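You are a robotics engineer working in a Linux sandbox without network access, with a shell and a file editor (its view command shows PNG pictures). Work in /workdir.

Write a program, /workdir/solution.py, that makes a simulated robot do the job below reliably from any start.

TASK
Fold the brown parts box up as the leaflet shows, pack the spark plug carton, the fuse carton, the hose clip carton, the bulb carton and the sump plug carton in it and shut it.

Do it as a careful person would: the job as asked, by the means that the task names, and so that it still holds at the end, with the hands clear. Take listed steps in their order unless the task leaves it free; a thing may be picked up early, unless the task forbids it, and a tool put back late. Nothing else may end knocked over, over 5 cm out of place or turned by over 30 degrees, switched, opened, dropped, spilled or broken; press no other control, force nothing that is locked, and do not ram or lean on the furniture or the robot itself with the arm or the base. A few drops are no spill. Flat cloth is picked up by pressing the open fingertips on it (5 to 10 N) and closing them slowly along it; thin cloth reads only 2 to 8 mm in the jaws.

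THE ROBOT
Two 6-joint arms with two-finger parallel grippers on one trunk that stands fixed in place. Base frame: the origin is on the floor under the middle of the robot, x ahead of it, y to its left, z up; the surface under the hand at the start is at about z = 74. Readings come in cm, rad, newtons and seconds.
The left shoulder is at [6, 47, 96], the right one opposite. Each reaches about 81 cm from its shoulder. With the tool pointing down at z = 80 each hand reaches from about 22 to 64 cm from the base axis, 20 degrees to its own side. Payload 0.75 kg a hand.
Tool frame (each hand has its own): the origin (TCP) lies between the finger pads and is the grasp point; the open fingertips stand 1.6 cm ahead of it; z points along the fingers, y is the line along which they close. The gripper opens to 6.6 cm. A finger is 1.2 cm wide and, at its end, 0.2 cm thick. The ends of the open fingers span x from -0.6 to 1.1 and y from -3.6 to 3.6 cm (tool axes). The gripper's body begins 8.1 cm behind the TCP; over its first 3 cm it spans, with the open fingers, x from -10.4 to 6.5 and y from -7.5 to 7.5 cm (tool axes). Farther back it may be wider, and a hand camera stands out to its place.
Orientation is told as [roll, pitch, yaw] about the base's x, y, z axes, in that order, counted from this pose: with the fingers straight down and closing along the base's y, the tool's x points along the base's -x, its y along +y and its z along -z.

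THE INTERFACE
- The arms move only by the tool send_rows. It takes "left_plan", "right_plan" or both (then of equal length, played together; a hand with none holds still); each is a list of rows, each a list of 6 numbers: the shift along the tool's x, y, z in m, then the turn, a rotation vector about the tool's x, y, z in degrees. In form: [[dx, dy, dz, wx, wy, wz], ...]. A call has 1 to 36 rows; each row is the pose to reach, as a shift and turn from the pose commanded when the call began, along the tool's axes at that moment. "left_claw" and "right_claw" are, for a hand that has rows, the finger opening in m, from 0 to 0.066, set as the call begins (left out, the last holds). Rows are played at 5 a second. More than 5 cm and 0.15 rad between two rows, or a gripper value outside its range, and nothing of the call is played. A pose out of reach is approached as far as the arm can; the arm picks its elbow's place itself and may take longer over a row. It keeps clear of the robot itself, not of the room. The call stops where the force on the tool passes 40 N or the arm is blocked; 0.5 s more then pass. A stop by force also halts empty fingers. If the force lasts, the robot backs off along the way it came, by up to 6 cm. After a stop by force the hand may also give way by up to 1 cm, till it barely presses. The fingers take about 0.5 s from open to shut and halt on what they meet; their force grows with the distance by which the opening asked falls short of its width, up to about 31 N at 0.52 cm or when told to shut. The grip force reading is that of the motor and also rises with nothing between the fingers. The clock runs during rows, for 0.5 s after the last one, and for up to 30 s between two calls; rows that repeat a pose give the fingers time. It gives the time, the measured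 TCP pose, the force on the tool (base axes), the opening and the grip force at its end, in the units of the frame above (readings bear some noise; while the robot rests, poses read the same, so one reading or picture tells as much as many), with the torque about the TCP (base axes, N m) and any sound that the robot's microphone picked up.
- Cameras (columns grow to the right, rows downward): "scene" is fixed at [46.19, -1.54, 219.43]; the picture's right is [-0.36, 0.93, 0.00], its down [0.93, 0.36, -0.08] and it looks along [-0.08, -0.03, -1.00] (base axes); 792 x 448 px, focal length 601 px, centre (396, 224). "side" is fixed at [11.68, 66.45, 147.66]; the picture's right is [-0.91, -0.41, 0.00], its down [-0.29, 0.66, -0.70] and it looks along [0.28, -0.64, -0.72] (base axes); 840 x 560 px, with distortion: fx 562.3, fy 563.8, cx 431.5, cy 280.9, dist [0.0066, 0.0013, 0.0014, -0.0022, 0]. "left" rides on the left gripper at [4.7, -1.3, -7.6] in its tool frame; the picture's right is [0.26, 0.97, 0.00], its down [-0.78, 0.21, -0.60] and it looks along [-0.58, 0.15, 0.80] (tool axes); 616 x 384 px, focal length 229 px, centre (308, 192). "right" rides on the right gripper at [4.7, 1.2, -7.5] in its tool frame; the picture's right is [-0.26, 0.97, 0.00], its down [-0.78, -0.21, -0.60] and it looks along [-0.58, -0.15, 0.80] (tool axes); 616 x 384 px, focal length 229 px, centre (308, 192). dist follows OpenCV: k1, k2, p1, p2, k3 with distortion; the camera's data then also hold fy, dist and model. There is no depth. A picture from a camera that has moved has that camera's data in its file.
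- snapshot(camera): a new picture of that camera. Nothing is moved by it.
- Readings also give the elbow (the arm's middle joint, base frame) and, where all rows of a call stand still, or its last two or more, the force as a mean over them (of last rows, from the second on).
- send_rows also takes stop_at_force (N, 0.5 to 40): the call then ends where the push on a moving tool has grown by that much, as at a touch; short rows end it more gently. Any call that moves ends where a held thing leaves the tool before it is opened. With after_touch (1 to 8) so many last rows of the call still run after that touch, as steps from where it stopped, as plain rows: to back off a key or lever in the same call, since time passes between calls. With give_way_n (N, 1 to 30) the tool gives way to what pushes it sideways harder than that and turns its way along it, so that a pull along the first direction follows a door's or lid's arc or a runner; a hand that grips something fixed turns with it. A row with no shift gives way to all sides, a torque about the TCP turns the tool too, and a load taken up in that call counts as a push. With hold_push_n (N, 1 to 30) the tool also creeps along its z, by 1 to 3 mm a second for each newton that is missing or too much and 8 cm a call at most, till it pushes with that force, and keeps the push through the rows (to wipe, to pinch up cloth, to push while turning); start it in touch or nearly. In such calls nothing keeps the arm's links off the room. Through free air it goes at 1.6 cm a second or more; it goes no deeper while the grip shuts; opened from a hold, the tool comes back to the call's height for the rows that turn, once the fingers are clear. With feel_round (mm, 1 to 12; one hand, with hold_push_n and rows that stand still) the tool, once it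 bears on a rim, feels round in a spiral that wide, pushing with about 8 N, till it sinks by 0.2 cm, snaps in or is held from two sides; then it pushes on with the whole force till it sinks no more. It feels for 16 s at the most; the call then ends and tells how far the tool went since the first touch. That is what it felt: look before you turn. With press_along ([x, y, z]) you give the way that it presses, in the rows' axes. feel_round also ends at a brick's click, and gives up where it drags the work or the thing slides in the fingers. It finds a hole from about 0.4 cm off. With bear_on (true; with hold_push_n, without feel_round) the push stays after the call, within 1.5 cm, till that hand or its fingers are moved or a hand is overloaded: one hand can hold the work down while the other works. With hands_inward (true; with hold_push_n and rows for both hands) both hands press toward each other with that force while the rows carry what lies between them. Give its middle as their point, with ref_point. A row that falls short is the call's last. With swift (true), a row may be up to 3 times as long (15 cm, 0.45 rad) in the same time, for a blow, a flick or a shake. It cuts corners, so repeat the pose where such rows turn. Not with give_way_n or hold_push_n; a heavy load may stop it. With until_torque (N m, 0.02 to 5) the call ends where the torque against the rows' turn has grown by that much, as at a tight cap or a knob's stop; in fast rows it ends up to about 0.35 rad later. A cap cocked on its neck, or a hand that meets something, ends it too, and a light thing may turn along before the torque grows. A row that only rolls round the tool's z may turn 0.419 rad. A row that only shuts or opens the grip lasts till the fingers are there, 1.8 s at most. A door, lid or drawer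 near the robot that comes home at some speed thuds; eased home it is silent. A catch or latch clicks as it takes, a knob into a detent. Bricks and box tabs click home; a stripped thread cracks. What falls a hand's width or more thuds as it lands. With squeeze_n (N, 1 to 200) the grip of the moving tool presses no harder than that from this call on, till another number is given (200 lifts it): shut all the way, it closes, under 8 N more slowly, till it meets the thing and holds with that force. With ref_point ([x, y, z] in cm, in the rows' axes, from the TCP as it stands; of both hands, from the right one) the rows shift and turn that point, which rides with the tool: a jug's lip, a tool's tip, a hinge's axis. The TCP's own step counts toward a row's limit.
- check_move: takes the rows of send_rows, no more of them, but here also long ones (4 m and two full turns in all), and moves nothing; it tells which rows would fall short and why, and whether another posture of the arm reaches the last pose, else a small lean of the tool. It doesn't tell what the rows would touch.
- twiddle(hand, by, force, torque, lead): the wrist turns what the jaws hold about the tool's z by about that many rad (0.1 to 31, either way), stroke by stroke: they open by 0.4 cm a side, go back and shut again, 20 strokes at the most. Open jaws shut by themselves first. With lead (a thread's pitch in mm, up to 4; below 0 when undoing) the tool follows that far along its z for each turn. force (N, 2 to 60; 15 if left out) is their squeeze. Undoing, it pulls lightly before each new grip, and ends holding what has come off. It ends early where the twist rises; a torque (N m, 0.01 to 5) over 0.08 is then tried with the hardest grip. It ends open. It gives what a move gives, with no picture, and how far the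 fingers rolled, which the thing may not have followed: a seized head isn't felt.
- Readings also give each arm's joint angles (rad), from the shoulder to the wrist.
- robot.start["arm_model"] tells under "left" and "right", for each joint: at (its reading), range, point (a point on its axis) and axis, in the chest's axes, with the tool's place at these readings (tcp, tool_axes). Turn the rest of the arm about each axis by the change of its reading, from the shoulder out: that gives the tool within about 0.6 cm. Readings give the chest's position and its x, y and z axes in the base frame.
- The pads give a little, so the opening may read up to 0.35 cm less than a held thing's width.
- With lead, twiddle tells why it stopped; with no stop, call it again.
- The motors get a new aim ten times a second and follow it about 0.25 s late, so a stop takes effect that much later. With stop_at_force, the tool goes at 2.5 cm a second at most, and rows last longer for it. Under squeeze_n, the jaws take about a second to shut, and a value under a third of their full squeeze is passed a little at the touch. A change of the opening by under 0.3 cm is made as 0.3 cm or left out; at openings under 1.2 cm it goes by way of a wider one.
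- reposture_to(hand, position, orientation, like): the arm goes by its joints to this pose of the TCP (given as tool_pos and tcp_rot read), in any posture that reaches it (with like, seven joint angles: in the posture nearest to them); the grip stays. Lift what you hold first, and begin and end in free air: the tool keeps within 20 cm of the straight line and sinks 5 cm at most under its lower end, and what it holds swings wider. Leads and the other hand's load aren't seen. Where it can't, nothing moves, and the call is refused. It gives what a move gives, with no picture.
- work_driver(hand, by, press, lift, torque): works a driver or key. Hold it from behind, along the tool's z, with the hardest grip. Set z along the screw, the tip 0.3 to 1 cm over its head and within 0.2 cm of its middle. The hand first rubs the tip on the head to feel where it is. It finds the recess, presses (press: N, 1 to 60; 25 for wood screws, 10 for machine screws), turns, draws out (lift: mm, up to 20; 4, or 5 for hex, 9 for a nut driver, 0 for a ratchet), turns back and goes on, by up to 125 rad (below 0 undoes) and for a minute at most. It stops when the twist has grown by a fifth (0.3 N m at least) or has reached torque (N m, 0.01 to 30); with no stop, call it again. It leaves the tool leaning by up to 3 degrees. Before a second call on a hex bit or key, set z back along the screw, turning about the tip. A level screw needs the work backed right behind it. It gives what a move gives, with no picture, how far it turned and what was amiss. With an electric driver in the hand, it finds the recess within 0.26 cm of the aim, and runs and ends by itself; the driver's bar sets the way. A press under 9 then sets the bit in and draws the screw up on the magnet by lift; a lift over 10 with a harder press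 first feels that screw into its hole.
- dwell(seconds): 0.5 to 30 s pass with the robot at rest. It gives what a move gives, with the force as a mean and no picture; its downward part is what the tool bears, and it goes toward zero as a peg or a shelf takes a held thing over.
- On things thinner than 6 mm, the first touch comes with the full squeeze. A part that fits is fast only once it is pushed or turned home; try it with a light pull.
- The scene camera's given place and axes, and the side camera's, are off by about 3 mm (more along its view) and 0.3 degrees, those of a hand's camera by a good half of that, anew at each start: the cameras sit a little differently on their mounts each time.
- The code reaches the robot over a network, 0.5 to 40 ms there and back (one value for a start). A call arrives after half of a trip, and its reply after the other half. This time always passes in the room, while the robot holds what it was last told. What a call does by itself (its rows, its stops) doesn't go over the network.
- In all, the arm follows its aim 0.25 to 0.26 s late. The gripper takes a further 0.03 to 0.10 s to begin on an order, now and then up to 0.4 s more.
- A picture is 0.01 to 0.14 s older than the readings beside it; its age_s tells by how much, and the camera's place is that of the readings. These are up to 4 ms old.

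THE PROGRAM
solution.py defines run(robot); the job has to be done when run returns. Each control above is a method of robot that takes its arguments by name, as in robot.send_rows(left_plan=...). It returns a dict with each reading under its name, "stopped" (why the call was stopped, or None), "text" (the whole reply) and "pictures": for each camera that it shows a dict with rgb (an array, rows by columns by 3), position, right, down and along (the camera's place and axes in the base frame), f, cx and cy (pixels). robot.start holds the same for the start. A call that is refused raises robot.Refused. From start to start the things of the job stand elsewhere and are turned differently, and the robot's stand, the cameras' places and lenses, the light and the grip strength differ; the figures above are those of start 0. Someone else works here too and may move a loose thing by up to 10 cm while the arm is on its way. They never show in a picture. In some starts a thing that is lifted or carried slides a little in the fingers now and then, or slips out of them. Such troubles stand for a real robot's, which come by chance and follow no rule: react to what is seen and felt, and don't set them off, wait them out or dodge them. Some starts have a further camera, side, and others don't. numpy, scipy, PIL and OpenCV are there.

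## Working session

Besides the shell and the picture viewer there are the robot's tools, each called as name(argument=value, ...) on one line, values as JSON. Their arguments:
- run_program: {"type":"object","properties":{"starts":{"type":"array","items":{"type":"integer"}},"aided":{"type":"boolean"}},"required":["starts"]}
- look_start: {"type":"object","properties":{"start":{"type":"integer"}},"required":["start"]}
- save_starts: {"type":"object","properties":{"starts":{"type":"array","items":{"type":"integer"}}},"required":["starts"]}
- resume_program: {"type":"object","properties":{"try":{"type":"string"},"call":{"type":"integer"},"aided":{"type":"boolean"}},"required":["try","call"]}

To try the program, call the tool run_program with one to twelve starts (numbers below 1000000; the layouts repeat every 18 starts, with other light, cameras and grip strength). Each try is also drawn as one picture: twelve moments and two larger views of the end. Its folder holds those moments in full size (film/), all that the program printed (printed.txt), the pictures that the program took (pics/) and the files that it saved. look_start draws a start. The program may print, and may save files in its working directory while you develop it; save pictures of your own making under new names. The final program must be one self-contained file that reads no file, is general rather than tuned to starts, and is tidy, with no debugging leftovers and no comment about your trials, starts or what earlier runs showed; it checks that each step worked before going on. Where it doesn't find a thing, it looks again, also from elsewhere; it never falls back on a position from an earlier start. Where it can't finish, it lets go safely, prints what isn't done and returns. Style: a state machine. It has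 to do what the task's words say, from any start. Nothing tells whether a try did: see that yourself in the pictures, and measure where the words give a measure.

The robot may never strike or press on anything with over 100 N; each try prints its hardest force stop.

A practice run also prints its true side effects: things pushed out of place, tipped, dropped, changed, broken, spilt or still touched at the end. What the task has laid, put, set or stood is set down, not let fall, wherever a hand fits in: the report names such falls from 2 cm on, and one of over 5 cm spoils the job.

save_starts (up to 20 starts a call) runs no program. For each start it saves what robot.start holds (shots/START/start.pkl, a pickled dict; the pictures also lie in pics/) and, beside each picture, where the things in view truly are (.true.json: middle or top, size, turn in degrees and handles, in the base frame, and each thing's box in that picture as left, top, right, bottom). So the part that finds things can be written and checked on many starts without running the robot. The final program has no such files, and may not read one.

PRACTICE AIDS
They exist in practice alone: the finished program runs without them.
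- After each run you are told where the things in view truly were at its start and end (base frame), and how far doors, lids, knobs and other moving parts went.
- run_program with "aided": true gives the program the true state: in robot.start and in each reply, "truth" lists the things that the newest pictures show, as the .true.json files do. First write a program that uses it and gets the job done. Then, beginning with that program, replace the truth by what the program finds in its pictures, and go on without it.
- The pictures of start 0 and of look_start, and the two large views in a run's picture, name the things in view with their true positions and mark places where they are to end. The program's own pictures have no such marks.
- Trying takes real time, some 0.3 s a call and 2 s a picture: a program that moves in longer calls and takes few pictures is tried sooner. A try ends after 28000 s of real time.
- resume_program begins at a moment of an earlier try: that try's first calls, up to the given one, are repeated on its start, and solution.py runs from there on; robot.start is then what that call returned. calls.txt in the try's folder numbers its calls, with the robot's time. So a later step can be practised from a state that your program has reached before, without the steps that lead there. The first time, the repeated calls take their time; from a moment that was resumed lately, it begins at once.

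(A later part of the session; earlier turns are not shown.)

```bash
        self.go(arm, [self.inner_grip(taken)], NO_PUSH, step=0.4, rest=1)
        self.pinch(arm, 'inner wall')
        self.go(arm, self.inner_grips(taken, upright, 5), 2 * Y, step=0.7)
        self.dwell(4)
        self.go(arm, self.inner_grips(upright, bent) + self.inner_grips(bent, over), -2 * Z, step=0.4)
        self.dwell(5)
        self.go(arm, self.inner_grips(over, rest), NO_PUSH)
        self.go(arm, [self.inner_grip(rest, 1), self.inner_grip(rest, 5)], claw=4)
        self.box.angle.update(zip(FRONT_CHAIN, rest))
        self.look({'front': (15, 80), 'inner': (0, 90)})

    def astride_front(self, folds, shift=0.0):
        """Pose and opening with one finger on the inner wall and the other low on the front wall."""
        upright = folds if folds[0] >= 86 else (86, 14, 56)
        foot = vec(5.6, -7.42, CARD / 2) + 2.7 * bearing(180 - upright[0]) + 0.15 * bearing(270 - upright[0])
        span = self.on_inner_wall(upright, 3, 0.15) - foot
        tilt, gap = np.clip(math.degrees(math.atan2(span[2], span[1])), 0, 60), np.linalg.norm(span)
        return self.tool(self.on_inner_wall(folds, 3, 0.15) + shift, lean(tilt, -Y), X, Y, gap), gap

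    def roll_front(self):
        """Close the fingers astride the front wall, so that the inner wall curls down over the ears."""
        arm, rest = self.front, (42, 6, 47)
        approach = [self.astride_front(rest, shift)[0] for shift in (vec(0, -7, 6), vec(0, -6, 1), -3 * Y)]
        self.go(arm, approach, claw=self.astride_front(rest)[1], step=2, rest=1)
        self.go(arm, [self.astride_front(folds)[0] for folds in (rest, (58, 8, 49), (72, 11, 52), (86, 14, 56))],
                vec(0, 1.5, -2), step=0.7)
        for folds in ((88, 15, 70), (88, 16, 85), (88, 18, 100), (88, 22, 115), (88, 35, 120), (88, 48, 120), (89, 60, 119)):
            pose, gap = self.astride_front(folds)
            self.go(arm, [pose], -3 * Z * (folds[2] < 110), claw=gap, step=0.5, turn=0.06, rest=1)
            if arm.force[2] > 22:
                raise Trouble('the inner wall jams')

    def latch_front(self):
        """Squeeze the rolled wall, let the rear hand take over its foot, and press the tabs home."""
        front, rear = self.front, self.rear
        clamp = self.tool((5.4, -7.05, 1.8), lean(22, X))
        self.go(front, [self.tool((5.4, -7.05, 2.5), -Z), clamp], NO_PUSH, claw=1.6, rest=1)
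        self.go(front, [clamp], claw=0, rest=4)
        if not 0.5 < front.gap < 1.6:
            raise Trouble('the inner wall is not between the fingers')
        self.box.angle.update(zip(FRONT_CHAIN, (90, 80, 100)))

        def foot(y, z):
            return self.tool((-3.3, y, z), lean(40, Y))

        self.relax(rear)
        self.go(rear, [self.tool((0, 2.5, 1.5), lean(30, Y)), foot(0, 1.5), foot(-5, 1.0)], step=1.5, rest=1, learn=True)
        self.go(rear, [foot(-6.4, 0.65)], -4 * Y, step=0.3, rest=2)
        self.go(rear, [foot(-6.4, 0.4)], vec(0, -5, -14), step=0.3, rest=2)
        self.go(front, [clamp], claw=2.2, rest=2)
        self.draw_back(front, 7)
        self.go(front, [self.on_wall_top(-7.5, 8), self.on_wall_top(-6, 7)], claw=0, step=2, rest=1, learn=True)
        self.press_wall_top(24)
        self.dwell(8)
        self.relax(rear)
        self.draw_back(rear, 6)
        self.rise(rear, 5)

    def on_wall_top(self, y, z, x=4.5):
        return self.tool((x, y, z), lean(52, -Y))

    def press_wall_top(self, force, x=4.5):
        self.go(self.front, [self.on_wall_top(-6, 5.5, x)], -5 * Z, step=0.3, rest=1)
        for share in (0.6, 1):
            self.go(self.front, [self.on_wall_top(-6, 5.35, x)], -force * share * Z, rest=3)

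    # ---- wings, flap and lid

    def crease_lid_panel(self, hinge, edge, top, aside, last_tilt):
        """Slide the outer fingertip under a pried wing or flap and carry it over to an angle."""
        arm, length = self.rear, edge.length

        def outside(angle):
            radius = length - 1.1
            return self.edge_tip(edge, radius * cos(angle) + 0.15 * sin(angle), radius * sin(angle) + 0.15 * (1 - cos(angle)),
                                 np.interp(angle, (90, 160), (edge.tilt, last_tilt)), np.interp(angle, (60, 110), (0, aside)))

        self.go(arm, [self.edge_tip(edge, length + 0.9, 1.2)], claw=edge.gap, step=1.5, learn=True)
        self.go(arm, [self.edge_tip(edge, length + 0.5, 0.25)], step=0.5, rest=1)
        self.go(arm, [self.edge_tip(edge, length - 0.3, 0.2), outside(24), outside(40), outside(60)], -3 * edge.out, step=0.5)
        for start, end in ((60, top - 45), (top - 45, top)):
            self.go(arm, [outside(angle) for angle in np.linspace(start, end, 4)[1:]],
                    4 * (Z * cos(end) - edge.out * sin(end)), step=0.65, rest=int(end == top))
        self.dwell(self.SET_TIME)
        self.go(arm, [outside(angle) for angle in np.arange(top - 15, 0.6 * top - 25, -15)], NO_PUSH, step=0.9)
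        self.rise(arm, 6)
        self.look({hinge: (0, 125)}, arm)

    def behind_lid(self, back, lid=0.0, along=10.5, off=0.0):
        """The pose with the closed fingertips on the lid's outer face, at these two folds."""
        point = (vec(0, 7.42, CARD / 2) + 5.27 * bearing(back) + along * bearing(back + lid)
                 + (0.15 + off) * bearing(back + lid - 90))
        return self.tool(point, lean(np.interp(back + lid, (10, 40, 120, 180), (35, 45, 45, 25)), Y))

    def lift_lid(self):
        """Lift the lid by its flap, so that it stays far enough up for a finger to get under."""
        arm, flap = self.rear, self.box.angle['flap']

        def grip(back, out=0.0):
            direction = bearing(max(flap, 100) + 0.6 * back if back else flap + 8)
            return self.tool(vec(0, 7.42, CARD / 2) + 19.07 * bearing(back) + (2.4 + out) * direction, -direction, depth=1.2)

        self.reach(arm, grip(0, 1), 5, 4, 0.3)
        self.go(arm, [grip(0)])
        self.pinch(arm, 'flap')
        self.go(arm, [grip(back) for back in (9, 18, 27, 37)], Z, step=1.2, rest=1)
        self.dwell(4)
        self.go(arm, [grip(24), grip(11)], NO_PUSH, step=1.5)
        self.go(arm, [grip(11), grip(11, 5)], claw=4, step=1.5)

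    def raise_back(self):
        """Get the closed fingers under the lifted lid and stand the back wall up."""
        arm, behind = self.rear, self.behind_lid
        self.swing(arm, behind(22, 0, 22), claw=0)
        self.go(arm, [behind(4, 0, 16.5)], step=2.5, learn=True)
        self.go(arm, [behind(1, 0, 15.5)], rest=1)
        self.go(arm, [behind(1.3, 0, 13.4), behind(10, 0, 11.5), *map(behind, (20, 35, 50, 65, 80, 90)), behind(90, 14)],
                -Y, step=1.2, rest=1)
        self.dwell(self.SET_TIME)
        self.go(arm, [*map(behind, (85, 70, 55, 40)), behind(25, 0, 17)], NO_PUSH, step=2)
        self.rise(arm, 10)

    def on_flap(self, lid, flap, along=3.0):
        point = vec(0, 7.42, 5.42) + 13.8 * bearing(90 + lid) + along * bearing(90 + lid + flap) + 0.3 * bearing(lid + flap)
        return self.tool(point, lean(58, -Y))

    def close_lid(self):
        """Sweep the lid over; the front hand steadies the box, then bends the flap in past the wall."""
        front, rear, behind = self.front, self.rear, self.behind_lid
        self.reach(front, self.on_wall_top(-6, 7, 0), 4, 0, 0.4)
        self.press_wall_top(16, 0)
        self.reach(rear, behind(self.box.angle['back'] - 26, 0, 17), 8, 0, 0.5)
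        self.go(rear, [behind(back) for back in (25, 40, 55, 70, 80, 88) if back > self.box.angle['back'] - 25], -Y, step=1.5)
        self.go(rear, [behind(90, lid) for lid in (10, 20, 30, 40, 50)], -2 * Z)
        self.box.angle.update(back=90, lid=50)
        self.relax(front)
        self.draw_back(front, 3)
        self.go(front, [self.on_flap(50, 50)], step=2)
        self.go(front, [self.on_flap(50, 84), self.on_flap(50, 106)], Y, step=0.6)
        self.play(self.plan(rear, [behind(90, lid) for lid in (58, 66, 74)], -2.5 * Z, step=0.5, rest=1),
                  self.plan(front, [self.on_flap(58, 108), self.on_flap(66, 108, 2.7), self.on_flap(74, 108, 2.3)], step=0.5))
        self.go(rear, [behind(90, 80)], step=0.4, rest=1)
        self.relax(front)
        self.draw_back(front, 3.5)
        self.go(rear, [behind(90, 90)], step=0.4, rest=1)
        self.go(rear, [rear.goal], vec(0, -1, -7), rest=3)
        self.dwell(self.SET_TIME)
        self.relax(rear)
        self.go(rear, [behind(90, 90, off=12)], rest=2)
        self.box.angle.update(back=90, lid=90, flap=90)


E
cat > g_job.py <<'E'
# ---------------------------------------------------------------- the job

class State(Enum):
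    SURVEY = 'find the blank and calibrate the arms'
    SIDES = 'fold the sides up'
    FRONT_EARS = 'turn the front ears in'
    FRONT_WALL = 'roll the front wall over the ears'
    BACK_EARS = 'turn the back ears in'
    LID_PANELS = "fold the lid's wings and flap"
    BACK_WALL = 'raise the back wall'
    PACK = 'pack the cartons'
    SHUT = 'shut the lid'
    DONE = 'take the hands away'


class Job(Folding):
    """The state machine: each state does its step, checks it and names the next state."""

    TRIES = 3

    def run(self, state=State.SURVEY):
        failures = Counter()
        while state is not State.DONE:
            try:
                if failures[state] and state is not State.SURVEY:
                    self.take_stock()
                state = getattr(self, state.name.lower())()
            except (Trouble, self.robot.Refused) as trouble:
                print(f'Could not {state.value}: {trouble}')
                failures[state] += 1
                self.come_clear()
                if failures[state] >= self.TRIES:
                    steps = list(State)
                    print('Not done:', '; '.join(step.value for step in steps[steps.index(state):-1]))
                    return
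        print('The box is folded, packed and shut.')

    def come_clear(self):
        """Ease off, let go of the card, and take both hands away."""
        self.carrying = False
        for arm in self.arms:
            try:
                self.go(arm, [arm.goal], NO_PUSH, claw=min(arm.gap + 1, OPEN), rest=3)
                if arm.goal.p[2] < TABLE + 20:
                    self.draw_back(arm, 6)
                self.stow(arm)
            except (Trouble, self.robot.Refused) as trouble:
                print(f'Could not clear the {arm.name} hand: {trouble}')

    def take_stock(self):
        self.look()
        self.find_cartons()

    def overbend(self, hinge, crease, top, low, aim):
        """Crease a hinge until it rests at no less than an angle, farther over each time."""
        for _ in range(3):
            if self.box.angle[hinge] >= low:
                return
            crease(top)
            top = min(top + max(0, aim - self.box.angle[hinge]) / 0.6, top + 15, 168)
        if self.box.angle[hinge] < low - 6:
            raise Trouble(f'the {hinge} springs back to {self.box.angle[hinge]:.0f} degrees')

    def survey(self):
        for arm in self.arms:
            self.reposture(arm, vec(20, 66 * arm.side, 104))
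        self.scene_pose = None
        self.find_blank()
        self.calibrate_on_blank()
        self.find_cartons()
        return State.SIDES

    def sides(self):
        self.bring_box_to(FOLDING_PLACE)
        self.hold_down(self.rear, 2.5)
        for side in (1, -1):
            self.swing(self.front, self.tool((0, -18, 10), lean(25, -Y)))
            if self.box.angle[sided('side', side)] < 50:
                self.raise_side(side)
            self.overbend(sided('side', side), partial(self.crease_side, side), 150, 84, 92)
        self.let_go(self.rear)
        return State.FRONT_EARS

    def front_ears(self):
        self.hold_down(self.rear, 15)
        for side in (-1, 1):
            self.overbend(sided('front ear', side), partial(self.turn_front_ear, side), 151, 79, 88)
        self.swing(self.front, self.tool((0, -19, 11), lean(12, -Y)), claw=4.6)
        self.let_go(self.rear)
        return State.FRONT_WALL

    def front_wall(self):
        self.hold_down(self.rear, 2.5)
        self.raise_front()
        self.clicks = 0
        self.roll_front()
        self.latch_front()
        if self.clicks < 2:
            raise Trouble('the tabs do not click home')
        self.box.angle.update(zip(FRONT_CHAIN, (90, 90, 90)))
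        return State.BACK_EARS

    def back_ears(self):
        if not self.front.push.any():
            self.reach(self.front, self.on_wall_top(-6, 7), 4, 0, 0.4)
            self.press_wall_top(22)
        self.look()
        for side in (1, -1):
            self.overbend(sided('back ear', side), partial(self.sweep_back_ear, side), 156, 86, 95)
        self.swing(self.rear, self.tool((0, 26, 13), lean(20, Y)))
        self.let_go(self.front, 5)
        return State.LID_PANELS

    def lid_panels(self):
        self.look()
        self.bring_box_to(FOLDING_PLACE)
        self.hold_down(self.front, 16, 38)
        wings = [(sided('wing', side), Edge(vec(side * 9.69, 19.8, 0), side * X, 4.51, -Y, 6.4, 7, 10), 28, 10, 150, 87, 95)
                 for side in (1, -1)]
        flap = ('flap', Edge(vec(0, 26.49, 0), Y, 4.51, X, 6.4, 7, 9), 0, 30, 124, 68, 76)
        for hinge, edge, aside, last_tilt, top, low, aim in wings + [flap]:
            self.swing(self.rear, self.tool((0, 27, 10), lean(20, Y), edge.x))
            if self.box.angle[hinge] < 20:
                edge = self.start_panel(self.rear, edge, [hinge], 42, 0.35)
            crease = partial(self.crease_lid_panel, hinge, edge, aside=aside, last_tilt=last_tilt)
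            self.overbend(hinge, crease, top, low, aim)
        self.let_go(self.front)
        return State.BACK_WALL

    def back_wall(self):
        self.bring_box_to(PACKING_PLACE)
        self.hold_down(self.front, 0, 22)
        self.lift_lid()
        self.raise_back()
        self.let_go(self.front, 12)
        self.box.angle['back'] = 45
        if self.look({'back': (0, 90)}, self.front)['back'] < 25:
            raise Trouble('the back wall stays down')
        return State.PACK

    def pack(self):
        for carton in self.cartons:
            if carton not in self.packed:
                self.pack_carton(carton)
        return State.SHUT

    def shut(self):
        self.close_lid()
        self.stow(*self.arms)
        return State.DONE


def run(robot):
    Job(robot).run()
E
sed -i 's/    def pack(self, carton):/    def pack_carton(self, carton):/' e_cartons.py
sed -i 's/^from collections import namedtuple/from collections import Counter, namedtuple\nfrom enum import Enum\nfrom functools import partial/' a_geometry.py
cd ../dev; python build.py; python -c "import sol"; wc -l sol.py
```

```text
1764 sol.py
```

```bash
cd /workdir; ls; ls src dev runs | head -120; wc -l src/*.py; cat dev/build.py
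```

```text
dev
pics
runs
shots
solution.py
src
start0
dev:
__pycache__
build.py
coll.py
core.py
dry.py
grip.py
job.py
kin.py
lib0.py
lib1.py
mosaic.pkl
mosaic.py
ortho.py
ov0.png
ov1.png
overview.py
p1.py
parts.py
show.py
side0.png
sol.py
t.py
t1.py
t2.py
t3.py
t4.py
t5.py
t6.py
t7.py
v.png
vis1.py
wrap.py

runs:
002_start9
003_start9
004_start2
005_start2
006_start14
007_start2
008_start2
009_start2
010_start2
011_start2
012_start2
013_start2
014_start2
015_start2
016_start2
017_start2
018_start2
019_start2
020_start2
021_start2
022_start2
023_start2
024_start2
025_start2
026_start2
027_start2
028_start2
029_start2
030_start2
031_start2
032_start2
033_start2
034_start2
035_start2
036_start2
037_start2
038_start2
039_start2
040_start2
041_start2
042_start2
043_start2
044_start2
045_start2
046_start2
047_start2
048_start2
049_start2
050_start2
051_start2

src:
a_geometry.py
b_vision.py
c_motion.py
d_workplace.py
e_cartons.py
f_folding.py
g_job.py
   86 src/a_geometry.py
  454 src/b_vision.py
  279 src/c_motion.py
  228 src/d_workplace.py
  230 src/e_cartons.py
  333 src/f_folding.py
  154 src/g_job.py
 1764 total
import glob,sys
src=''.join(open(f).read() for f in sorted(glob.glob('/workdir/src/[a-y]_*.py')))
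open('/workdir/dev/sol.py','w').write(src)
```

```bash
cd /workdir; cat src/a_geometry.py src/b_vision.py
```

```text
"""Fold the parts box, pack the five cartons and shut the lid.

Lengths are in cm, forces in N, hinge and tool angles in degrees, joint angles in rad.
"""
import copy
import math
import re
from collections import Counter, namedtuple
from enum import Enum
from functools import partial

import cv2
import numpy as np
from scipy.optimize import least_squares
from scipy.spatial import cKDTree
from scipy.spatial.transform import Rotation

TABLE = 74.0
HANDS = ('left', 'right')
X, Y, Z = np.eye(3)


class Trouble(Exception):
    """A step did not work out; it may be tried again."""


# ---------------------------------------------------------------- geometry

Pose = namedtuple('Pose', 'p R')


def vec(*values):
    return np.array(values, float)


def unit(v):
    return v / (np.linalg.norm(v, axis=-1, keepdims=True) + 1e-12)


def dot(a, b):
    return (a * b).sum(-1)


def cos(degrees):
    return math.cos(math.radians(degrees))


def sin(degrees):
    return math.sin(math.radians(degrees))


def wrap(rad):
    return (rad + math.pi) % (2 * math.pi) - math.pi


def rot(rotvec):
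    """Rotation matrix of a rotation vector in rad."""
    return cv2.Rodrigues(np.asarray(rotvec, float))[0]


def rotvec(R):
    return Rotation.from_matrix(R).as_rotvec()


def turn_between(a, b):
    return math.acos(np.clip((np.trace(a.T @ b) - 1) / 2, -1, 1))


def frame(z, x):
    """Right-handed axes with the given z, and x as near to the given one as can be."""
    z = unit(z)
    x = unit(x - z * (z @ x))
    return np.column_stack([x, np.cross(z, x), z])


def lean(degrees, toward):
    """Direction of fingers that point down while the gripper's body leans toward a side."""
    return -Z * cos(degrees) - unit(toward) * sin(degrees)


def grid(*spans, step):
    """Points that fill a block, given its (low, high) span along each axis."""
    axes = [np.linspace(low, high, int((high - low) / step) + 2) for low, high in spans]
    return np.stack(np.meshgrid(*axes), -1).reshape(-1, len(spans))


# ---------------------------------------------------------------- pictures

class Picture:
    """A camera picture, the place it was taken from, and its pixels sorted by colour."""

    def __init__(self, data, pose=None, slack=(0.15, 0.4)):
        self.data = data
        axes = np.column_stack([data['right'], data['down'], data['along']])
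        self.pose = pose or Pose(vec(*data['position']), Rotation.from_matrix(axes).as_matrix())
        self.slack = slack  # how far off that place may be, in cm and degrees
        rgb = cv2.GaussianBlur(data['rgb'].astype(np.float32), (0, 0), 0.6)
        self.red_over_blue = rgb[..., 0] - rgb[..., 2]
        self.warmth = self.red_over_blue / (rgb.sum(2) + 40)
        self.light = np.log(rgb.mean(2) + 8)
        red, green, blue = np.moveaxis(np.log(rgb + 8), 2, 0)
        u, v = red - green, blue - green
        table = (u < -0.17) & (u > -0.7) & (abs(v + 0.2 * (u + 0.35)) < 0.13)
        card = (u > 0.07) & (u < 0.45) & (v < -0.14) & (v > -0.7) & (v < -0.9 * u)
        usual = np.median(self.light[table | card]) if (table | card).any() else 5.0
        black = (self.light < usual - 0.6) & (abs(u) < 0.28) & (abs(v) < 0.28)
        hand = cv2.morphologyEx(black.astype(np.uint8), cv2.MORPH_OPEN, np.ones((7, 7)))
        masks = {'table': table & (hand == 0), 'card': card & (hand == 0), 'dark': black,
                 'clear': cv2.dilate(hand, np.ones((7, 7))) == 0,
                 'green': (u < -0.3) & (v < -0.18), 'red': (u > 0.55) & (v > -0.35),
                 'yellow': (v < -0.75) & (u < 0.38), 'blue': (v > 0.3) & (u < -0.2),
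                 'white': (abs(u) < 0.12) & (abs(v) < 0.13) & (self.light > usual + 0.1)}
        self.mask = {name: mask.astype(np.float32) for name, mask in masks.items()}

    def project(self, points):
        seen = (points - self.pose.p) @ self.pose.R
        depth = np.maximum(seen[..., 2], 0.5)
        x, y = seen[..., 0] / depth, seen[..., 1] / depth
        data = self.data
        if 'dist' in data:
            k1, k2, p1, p2, k3 = data['dist']
            r = x * x + y * y
            gain = 1 + r * (k1 + r * (k2 + r * k3))
            x, y = (x * gain + 2 * p1 * x * y + p2 * (r + 2 * x * x),
                    y * gain + p1 * (r + 2 * y * y) + 2 * p2 * x * y)
        pixels = np.stack([x * data['f'] + data['cx'], y * data.get('fy', data['f']) + data['cy']], -1)
        return np.where(seen[..., 2:] > 1.5, pixels - 0.5, -1e3)

    def sample(self, image, pixels):
        """Values of an image, or of a named mask, at a two-dimensional array of pixels."""
        image = self.mask[image] if isinstance(image, str) else image
        return cv2.remap(image, pixels.astype(np.float32), None, cv2.INTER_LINEAR)

    def from_above(self, image, height=0.0):
        """The picture laid out on the map of the table."""
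        return self.sample(image, self.project(MAP_POINTS + Z * height))

    def edges(self, pixels, normals, reach):
        """Offsets along the normals, and there the steps from card to table and in brightness."""
        offsets = np.arange(-reach - 4, reach + 4.1, 0.5)
        line = pixels[:, None] + normals[:, None] * offsets[:, None]

        def profile(image):
            values = self.sample(image, line)
            return lambda shift: values[:, 8 + shift:len(offsets) - 8 + shift]

        warmth, colour, light, clear = map(profile, (self.warmth, self.red_over_blue, self.light, 'clear'))
        to_table = (warmth(-6) > 0.09) & (np.minimum(warmth(4), warmth(7)) < -0.035)
        return (offsets[8:-8], to_table * (colour(-2) - colour(2)) / 16,
                abs(light(-2) - light(2)) * (clear(0) > 0.99) / 0.16)


MAP_CELL = 0.5
MAP_X, MAP_Y = np.arange(0, 90, MAP_CELL), np.arange(-80, 80, MAP_CELL)
MAP_POINTS = np.stack(np.broadcast_arrays(MAP_X[:, None], MAP_Y, TABLE), -1)


def map_index(points):
    cells = np.round((points[..., :2] - [MAP_X[0], MAP_Y[0]]) / MAP_CELL).astype(int)
    return cells[..., 0].clip(0, len(MAP_X) - 1), cells[..., 1].clip(0, len(MAP_Y) - 1)


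def disc(radius):
    size = 2 * round(radius / MAP_CELL) + 1
    return cv2.getStructuringElement(cv2.MORPH_ELLIPSE, (size, size))


def around(point, radius):
    return np.linalg.norm(MAP_POINTS[..., :2] - point[:2], axis=2) < radius


def bench_maps(picture):
    """Maps of the bench top in front of the leaflet, and of the leaflet that leans at its far edge."""
    table = cv2.morphologyEx((picture.from_above('table') > 0.5).astype(np.uint8), cv2.MORPH_OPEN, disc(1.5))
    outlines, _ = cv2.findContours(table, cv2.RETR_EXTERNAL, cv2.CHAIN_APPROX_SIMPLE)
    pieces = [outline for outline in outlines if cv2.contourArea(outline) * MAP_CELL ** 2 > 150]
    if not pieces:
        raise Trouble('the bench top is not in view')
    top = cv2.fillConvexPoly(np.zeros_like(table), cv2.convexHull(np.vstack(pieces)), 1)
    paper = (picture.from_above('white') > 0.5) & (MAP_X > 52)[:, None] & (abs(MAP_Y) < 46)
    leaflet = cv2.morphologyEx(paper.astype(np.uint8), cv2.MORPH_CLOSE, disc(0.5))
    _, labels, sizes, _ = cv2.connectedComponentsWithStats(leaflet)
    large = np.flatnonzero(sizes[1:, cv2.CC_STAT_AREA] * MAP_CELL ** 2 > 60) + 1
    leaflet = np.maximum.accumulate(np.isin(labels, large), 0)
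    return (top > 0) & ~leaflet, leaflet


def fingertip_pixels(pictures, expected):
    """Where the open fingers' tip corners show in a hand camera's pictures."""
    light = np.max([picture.light for picture in pictures], 0)
    found = []
    for side, pixel in zip((-1, 1), expected):
        patch = cv2.getRectSubPix(light, (33, 33), tuple(map(float, pixel)))
        patch = np.exp(cv2.resize(patch, (165, 165), interpolation=cv2.INTER_CUBIC))
        finger, ground = np.percentile(patch, (6, 65))
        rows, columns = np.nonzero(patch < finger + 0.4 * (ground - finger))
        tip = np.argmax(-side * 0.5 * columns - 0.87 * rows)
        found.append(pixel + (vec(columns[tip], rows[tip]) - 82) / 5)
    return np.array(found)


# ---------------------------------------------------------------- the box

CARD = 0.3
Panel = namedtuple('Panel', 'parent pivot axis outline')


def blank_panels():
    """The flat blank in the box frame: x along the front wall, y from the front toward the lid."""
    def mirrored(corners):
        return [(-x, y) for x, y in reversed(corners)]

    def panel(parent, pivot, axis, corners):
        return Panel(parent, vec(*pivot, CARD / 2), axis, np.array(corners))

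    panels = {}
    for name, parent, hinge, corners in (
            ('floor', None, 0, [(10.17, -7.42), (10.17, 7.42)]),
            ('front', 'floor', -7.42, [(10.2, -12.72), (10.2, -7.42)]),
            ('top', 'front', -12.72, [(9.85, -13.4), (9.85, -12.72)]),
            ('inner', 'top', -13.4, [(9.62, -18.57), (9.85, -13.4)]),
            ('back', 'floor', 7.42, [(10.2, 7.42), (10.2, 12.69)]),
            ('lid', 'back', 12.69, [(9.75, 12.69), (9.75, 26.49)]),
            ('flap', 'lid', 26.49, [(9.2, 26.49), (8.05, 31.0)])):
        panels[name] = panel(parent, (0, hinge), np.sign(hinge) * X, corners + mirrored(corners))
    wall = [(10.17, -7.09), (15.48, -7.09), (15.48, 7.09), (10.17, 7.09)]
    ear = [(10.48, 7.09), (15.27, 7.09), (15.27, 11.15), (14.25, 13.08), (10.48, 13.08)]
    front_ear = [(x, -y) for x, y in reversed(ear)]
    wing = [(9.69, 13.25), (10.64, 13.5), (11.3, 13.95), (12.19, 14.85), (13.3, 16.5),
            (14.2, 18.2), (14.2, 24.15), (9.69, 25.95)]
    for side in (1, -1):
        for part, parent, pivot, axis, corners in (
                ('side', 'floor', (side * 10.17, 0), -side * Y, wall),
                ('front ear', sided('side', side), (0, -7.09), -X, front_ear),
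                ('back ear', sided('side', side), (0, 7.09), X, ear),
                ('wing', 'lid', (side * 9.69, 0), -side * Y, wing)):
            panels[sided(part, side)] = panel(parent, pivot, axis, corners if side > 0 else mirrored(corners))
    return panels


def sided(part, side):
    return ('near ' if side > 0 else 'far ') + part


def carried_by(hinge, name):
    return name is not None and (name == hinge or carried_by(hinge, PANELS[name].parent))


def rim_samples():
    """Points along the rims of both faces: panel, point, direction, face, and whether it is a cut."""
    samples = []
    for number, (name, panel) in enumerate(PANELS.items()):
        hinges = [each for other, each in PANELS.items() if name in (other, each.parent) and each.parent]
        for a, b in zip(panel.outline, np.roll(panel.outline, -1, 0)):
            count = int(np.linalg.norm(b - a) / 0.5)
            for x, y in (a + (b - a) * (k + 0.5) / count for k in range(count)):
                cut = all(abs(np.cross(vec(x, y, 0) - each.pivot, each.axis)[2]) > 0.01 for each in hinges)
                if not (name == 'inner' and y < -18.5 and 3.6 < abs(x) < 7.6):  # the tabs stand out there
                    samples += [(number, (x, y, CARD * (0.5 + 0.35 * face)), (*unit(b - a), 0), face, cut)
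                                for face in (-1, 1)]
    return [np.array(column) for column in zip(*samples)]


def half_planes(outline):
    along = unit(np.roll(outline, -1, 0) - outline)
    out = np.column_stack([along[:, 1], -along[:, 0]])
    return np.resize(np.column_stack([out, -dot(out, outline)]), (8, 3))


PANELS = blank_panels()
HINGES = list(PANELS)[1:]
CARRIES = np.array([[carried_by(hinge, name) for hinge in HINGES] for name in PANELS])
RIM_PANEL, RIM_POINT, RIM_ALONG, RIM_FACE, RIM_CUT = rim_samples()
BOUNDS = np.array([half_planes(panel.outline) for panel in PANELS.values()])
Contour = namedtuple('Contour', 'panel point pixel normal free')


class Box:
    """Where the box lies and how far its hinges are folded.

    The box frame is mirrored if need be, so that its x always points to the robot.
    """

    def __init__(self, centre, yaw):
        self.centre, self.yaw = centre, yaw
        self.mirror = -1 if math.cos(yaw) > 0 else 1
        self.angle = dict.fromkeys(HINGES, 0.0)

    @property
    def axes(self):
        return rot(Z * self.yaw) * [self.mirror, 1, 1]

    def world(self, points):
        return self.centre + np.asarray(points, float) @ self.axes.T

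    def local(self, points):
        return (points - self.centre) @ self.axes

    def frames(self):
        """Turns and shifts that take each panel from the flat blank into the room."""
        frames = {'floor': (self.axes, self.centre)}
        for name in HINGES:
            panel = PANELS[name]
            (R, t), fold = frames[panel.parent], rot(panel.axis * math.radians(self.angle[name]))
            frames[name] = R @ fold, t + R @ (panel.pivot - fold @ panel.pivot)
        return [np.array(column) for column in zip(*frames.values())]

    def surface(self):
        """Points all over the card."""
        flat = grid((-15.4, 15.4), (-18.5, 30.9), step=0.4)
        within = (BOUNDS @ np.column_stack([flat, np.ones(len(flat))]).T).max(1) <= 0
        flat = np.column_stack([flat, np.full(len(flat), CARD / 2)])
        return np.vstack([flat[inside] @ R.T + t for inside, R, t in zip(within, *self.frames())])

    def shadow(self, eye):
        """The panels' outlines as they fall on the table when seen from a point."""
        for panel, R, t in zip(PANELS.values(), *self.frames()):
            rays = np.insert(panel.outline, 2, CARD / 2, 1) @ R.T + t - eye
            yield eye + rays * (TABLE - eye[2]) / rays[:, 2:]

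    def contour(self, picture):
        """The rims that show against the room (free) or against card well behind them."""
        (R, t), eye = self.frames(), picture.pose.p
        point = np.einsum('nij,nj->ni', R[RIM_PANEL], RIM_POINT) + t[RIM_PANEL]
        along, face = np.einsum('nij,nj->ni', R[RIM_PANEL], RIM_ALONG), R[RIM_PANEL, :, 2]
        out, face, view = np.cross(along, face) * self.mirror, face * RIM_FACE[:, None], unit(eye - point)
        across = unit(np.cross(along, view))
        across *= np.sign(dot(across, face + out))[:, None]
        face_seen, cut_seen = dot(view, face) > 0, dot(view, out) > 0
        cut_width = CARD * dot(view, out) * picture.data['f'] / np.linalg.norm(eye - point, axis=1)
        ridge = face_seen & RIM_CUT & (cut_width > 2.5) & (point[:, 2] > TABLE + 1)
        shown = (ridge | (face_seen != cut_seen)) & (picture.sample('clear', picture.project(point)[None])[0] > 0)
        panel, point, along, across, ridge = (each[shown] for each in (RIM_PANEL, point, along, across, ridge))
        origin = np.einsum('pji,pj->pi', R, eye - t)[:, None]

        def depth_behind(targets):
            rays = (targets - eye) @ R
            with np.errstate(all='ignore'):
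                ratio = (CARD / 2 - origin[..., 2]) / rays[..., 2]
                spot = origin + rays * ratio[..., None]
                spot[..., 2] = 1
                hit = (ratio > 0) & ((spot @ BOUNDS.transpose(0, 2, 1)).max(2) <= 0)
            hit[panel, np.arange(len(panel))] = False
            return (np.where(hit, ratio, np.inf).min(0) - 1) * np.linalg.norm(targets - eye, axis=1)

        behind = np.minimum(depth_behind(point + 0.2 * across), depth_behind(point + 0.38 * across))
        keep = (depth_behind(point) > -0.6) & ((behind > 1.2) | ridge)
        pixel = picture.project(point)
        normal = unit(picture.project(point + 0.05 * along) - pixel)[:, ::-1] * [1, -1]
        normal *= np.sign(dot(normal, picture.project(point + 0.05 * across) - pixel))[:, None]
        return Contour(panel[keep], point[keep], pixel[keep], normal[keep], (np.isinf(behind) & ~ridge)[keep])

    def search(self, picture, yaws):
        """Find the box anywhere on the table, by its silhouette at its present folds."""
        seen = picture.from_above('card') - picture.from_above('table')
        outlines = [points[:, :2] - self.centre[:2] for points in self.shadow(picture.pose.p)]
        radius, best = 72, (0,)
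        seen = np.pad(seen, radius)
        allowed = (abs(MAP_X - 42) < 22)[:, None] & (abs(MAP_Y) < 32)
        for yaw in yaws:
            shape = np.zeros((2 * radius + 1,) * 2, np.float32)
            for outline in outlines:
                cells = outline @ rot(Z * (yaw - self.yaw))[:2, :2].T / MAP_CELL + radius
                cv2.fillConvexPoly(shape, np.round(cells[:, ::-1]).astype(np.int32), 1)
            shape = 2 * shape - cv2.dilate(shape, disc(3))
            score = cv2.matchTemplate(seen, shape, cv2.TM_CCORR) * allowed / abs(shape).sum()
            best = max(best, (score.max(), yaw, score.argmax()))
        if best[0] < 0.45:
            return False
        self.centre, self.yaw = MAP_POINTS.reshape(-1, 3)[best[2]].copy(), best[1]
        return True

    def evidence(self, pictures):
        """How well the pictures bear out the present pose and folds, in rim samples."""
        total = 0.0
        for picture in pictures:
            rim = self.contour(picture)
            if len(rim.pixel):
                _, to_table, shade = picture.edges(rim.pixel, rim.normal, 1.5)
                inside = picture.sample('table', (rim.pixel - 3 * rim.normal)[None])[0]
                outside = picture.sample('card', (rim.pixel + 3 * rim.normal)[None])[0]
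                edge = np.maximum(to_table, shade).max(1).clip(0, 1)
                total += np.sum(edge - 0.4 - inside - 0.6 * outside * rim.free)
        return total

    def scan(self, pictures, hinge, low, high):
        """Find a hinge's angle within a range; tell by how much it beats any rival angle."""
        angles = np.arange(low, high + 1, 3.0)
        guess, scores = self.angle[hinge], []
        for self.angle[hinge] in angles:
            scores.append(self.evidence(pictures) - 0.02 * abs(self.angle[hinge] - guess))
        self.angle[hinge] = best = angles[np.argmax(scores)]
        return max(scores) - np.max(scores, where=abs(angles - best) > 14, initial=min(scores))

    def fit(self, pictures, loose=(), ignore=(), shift=(0.6, 2.0), reaches=(12, 8, 5, 4, 3)):
        """Refine pose, folds and the cameras' places on the rims; tell the share of rims matched.

        The loose hinges may turn freely; what the ignored ones carry is left out.
        """
        leeway = np.concatenate(
            [[shift[0], shift[0], math.radians(shift[1])],
             [math.radians(8 if hinge in loose else 1.5 if self.angle[hinge] else 0.05) for hinge in HINGES]]
            + [np.repeat([each.slack[0], math.radians(each.slack[1])], 3) for each in pictures])
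        used = ~CARRIES[:, [HINGES.index(hinge) for hinge in ignore]].any(1)
        moved, first = np.zeros(len(leeway)), 3 + len(HINGES)
        for reach in reaches:
            rows, errors, weights, count = [np.zeros((0, len(leeway)))], [[]], [[]], 0
            for k, picture in enumerate(pictures):
                rim = self.contour(picture)
                rim = Contour(*(column[used[rim.panel]] for column in rim))
                if len(rim.pixel):
                    error, weight = rim_offsets(picture, rim, reach)
                    own, camera = self.slopes(picture, rim)
                    rows.append(np.zeros((len(error), len(leeway))))
                    rows[-1][:, :first], rows[-1][:, first + 6 * k:first + 6 * k + 6] = own, camera
                    errors.append(error)
                    weights.append(weight)
                    count += len(error)
            slope, error, weight = np.vstack(rows), np.concatenate(errors), np.concatenate(weights)
            step, scale = np.zeros(len(leeway)), max(0.7, reach / 6)
            for _ in range(4):
                trust = weight / (scale ** 2 + (error - slope @ step) ** 2) / 4
                step = np.linalg.solve(slope.T @ (slope * trust[:, None]) + np.diag(leeway ** -2),
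                                       slope.T @ (trust * error) - moved / leeway ** 2)
            moved += step
            self.centre, self.yaw = self.centre + vec(*step[:2], 0), self.yaw + step[2]
            for hinge, change in zip(HINGES, np.degrees(step[3:first])):
                self.angle[hinge] += change if hinge in loose or self.angle[hinge] else 0
            for picture, change in zip(pictures, step[first:].reshape(-1, 6)):
                picture.pose = Pose(picture.pose.p + change[:3], rot(change[3:]) @ picture.pose.R)
        return np.sum((weight > 0) & (abs(error - slope @ step) < 1.5)) / (count + 20)

    def slopes(self, picture, rim):
        """How each rim sample moves across its edge with pose and folds, and with the camera."""
        pull = np.stack([dot(picture.project(rim.point + 0.01 * axis) - rim.pixel, rim.normal) / 0.01
                         for axis in (X, Y, Z)], 1)
        R, t = self.frames()
        columns = [pull[:, 0], pull[:, 1], np.cross(rim.point - self.centre, pull)[:, 2]]
        for k, hinge in enumerate(HINGES):
            pivot, axis = R[k + 1] @ PANELS[hinge].pivot + t[k + 1], R[k + 1] @ PANELS[hinge].axis
            columns.append(np.cross(rim.point - pivot, pull) @ axis * self.mirror * CARRIES[rim.panel, k])
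        return np.column_stack(columns), -np.hstack([pull, np.cross(rim.point - picture.pose.p, pull)])


def rim_offsets(picture, rim, reach):
    """How far, in pixels, the picture's edges lie from the model's rims, and their weights."""
    offsets, to_table, shade = picture.edges(rim.pixel, rim.normal, reach)
    edge = np.where(rim.free[:, None], to_table, shade * (reach <= 5))
    peaks = (edge > 0.5) & (edge >= np.roll(edge, 1, 1)) & (edge >= np.roll(edge, -1, 1))
    best = np.argmax(peaks * np.sqrt(abs(edge)) * np.exp(-(offsets / reach) ** 2), 1)[:, None]
    around = np.take_along_axis(edge, (best + np.arange(-2, 3)).clip(0, len(offsets) - 1), 1).clip(0) ** 2
    error = offsets[best[:, 0]] + 0.5 * (around @ np.arange(-2, 3)) / (around.sum(1) + 1e-9)
    return error, peaks.any(1) * np.where(rim.free, 1.0, 0.3)


# ---------------------------------------------------------------- the cartons

CARTONS = {'spark plug': ('green', (9.0, 2.3, 2.3)), 'fuse': ('red', (7.0, 2.8, 2.0)),
           'hose clip': ('white', (6.5, 3.4, 2.4)), 'bulb': ('yellow', (6.0, 3.4, 2.2)),
           'sump plug': ('blue', (5.5, 4.0, 2.2))}


def cuboid_edges():
    """Points along a cube's edges, with the normals of the two faces that meet there."""
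    samples = [(a * np.roll(Y, k) + b * np.roll(Z, k) + along * np.roll(X, k), a * np.roll(Y, k), b * np.roll(Z, k))
               for k in range(3) for a in (-1, 1) for b in (-1, 1) for along in np.linspace(-0.8, 0.8, 7)]
    return [np.array(column) for column in zip(*samples)]


EDGE_POINT, EDGE_FACE_A, EDGE_FACE_B = cuboid_edges()


class Carton:
    """One carton: size is along the axes of its pose, length first and height last."""

    def __init__(self, name):
        self.name, self.colour, self.size = name, CARTONS[name][0], vec(*CARTONS[name][1])
        self.pose = None

    def points(self, pose=None):
        pose = pose or self.pose
        return pose.p + grid(*zip(-self.size / 2, self.size / 2), step=0.4) @ pose.R.T

    def outline_match(self, picture, centres, axes, margin):
        """For many poses, the share of the silhouette with ground outside it and none inside."""
        eye = np.einsum('nji,nj->ni', axes, picture.pose.p - centres)[:, None]
        point = EDGE_POINT * self.size / 2
        on_outline = dot(eye - point, EDGE_FACE_A) * dot(eye - point, EDGE_FACE_B) < 0
        across = unit(np.cross(np.cross(EDGE_FACE_A, EDGE_FACE_B), eye - point))
        across *= margin * np.sign(dot(across, EDGE_FACE_A + EDGE_FACE_B))[..., None]
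        ground = picture.mask['table'] + picture.mask['card']
        outside, inside = (picture.sample(ground, picture.project(centres[:, None] + each @ axes.transpose(0, 2, 1)))
                           for each in (point + across, point - across))
        return dot(outside - inside, on_outline) / on_outline.sum(1)

    def fit(self, picture, pose, shift, turn, normal=Z):
        """The best pose within a shift and a turn in the plane across a normal, and its match."""
        plane = frame(normal, pose.R[:, 0])
        pixel = np.linalg.norm(pose.p - picture.pose.p) / picture.data['f']
        while True:
            steps = grid((-1, 1), (-1, 1), (-1, 1), step=0.3) * [shift, shift, math.radians(turn)]
            centres = pose.p + steps[:, :2] @ plane[:, :2].T
            axes = Rotation.from_rotvec(steps[:, 2:] * normal).as_matrix() @ pose.R
            margin = max(0.12, 1.3 * pixel, 0.35 * shift)
            match = sum(self.outline_match(picture, centres, axes, margin * k) for k in (0.7, 1.4)) / 2
            near_best = np.flatnonzero(match > match.max() - 0.01)
            best = near_best[np.argmin(np.linalg.norm(steps[near_best] - steps[near_best].mean(0), axis=1))]
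            pose = Pose(centres[best], axes[best])
            if shift < 0.25:
                return pose, match[best] * self.colour_match(picture, pose)
            shift, turn = shift * 0.4, turn * 0.4

    def colour_match(self, picture, pose):
        pixels = picture.project(pose.p + (self.points(pose) - pose.p) * 0.8)[None]
        share = {colour: picture.sample(colour, pixels).mean() for colour, _ in CARTONS.values()}
        own = share.pop(self.colour)
        share.pop('white', None)
        return float(np.clip(own / 0.15 - sum(share.values()) / 0.1, 0, 1))

    def search(self, picture, where, floor=0.0):
        """Find the carton, lying on any of its long faces, in a part of the map."""
        colour = cv2.blur(picture.from_above(self.colour, 2), (5, 5))
        ground = cv2.blur(picture.from_above('table', 2) + picture.from_above('card', 2), (25, 25))
        promise = colour * ground * where
        flat, found = vec(*CARTONS[self.name][1]), [(0.0, self.size, None)]
        for _ in range(4):
            spot = MAP_POINTS.reshape(-1, 3)[promise.argmax()]
            if promise.max() < 0.08 or max(match for match, _, _ in found) > 0.75:
                break
            promise *= np.linalg.norm(MAP_POINTS - spot, axis=2) > 5
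            for self.size, doubt in ((flat, 0), (flat[[0, 2, 1]], 0.12)):
                for yaw in (0, 60, 120):
                    guess = Pose(spot + Z * (floor + self.size[2] / 2), rot(Z * math.radians(yaw)))
                    pose, match = self.fit(picture, guess, 2.2, 35)
                    found.append((match - doubt, self.size, pose))
        match, size, pose = max(found, key=lambda each: each[0])
        self.size, self.pose = (size, pose) if match > 0.45 else (found[0][1], self.pose)
        return match > 0.45
```

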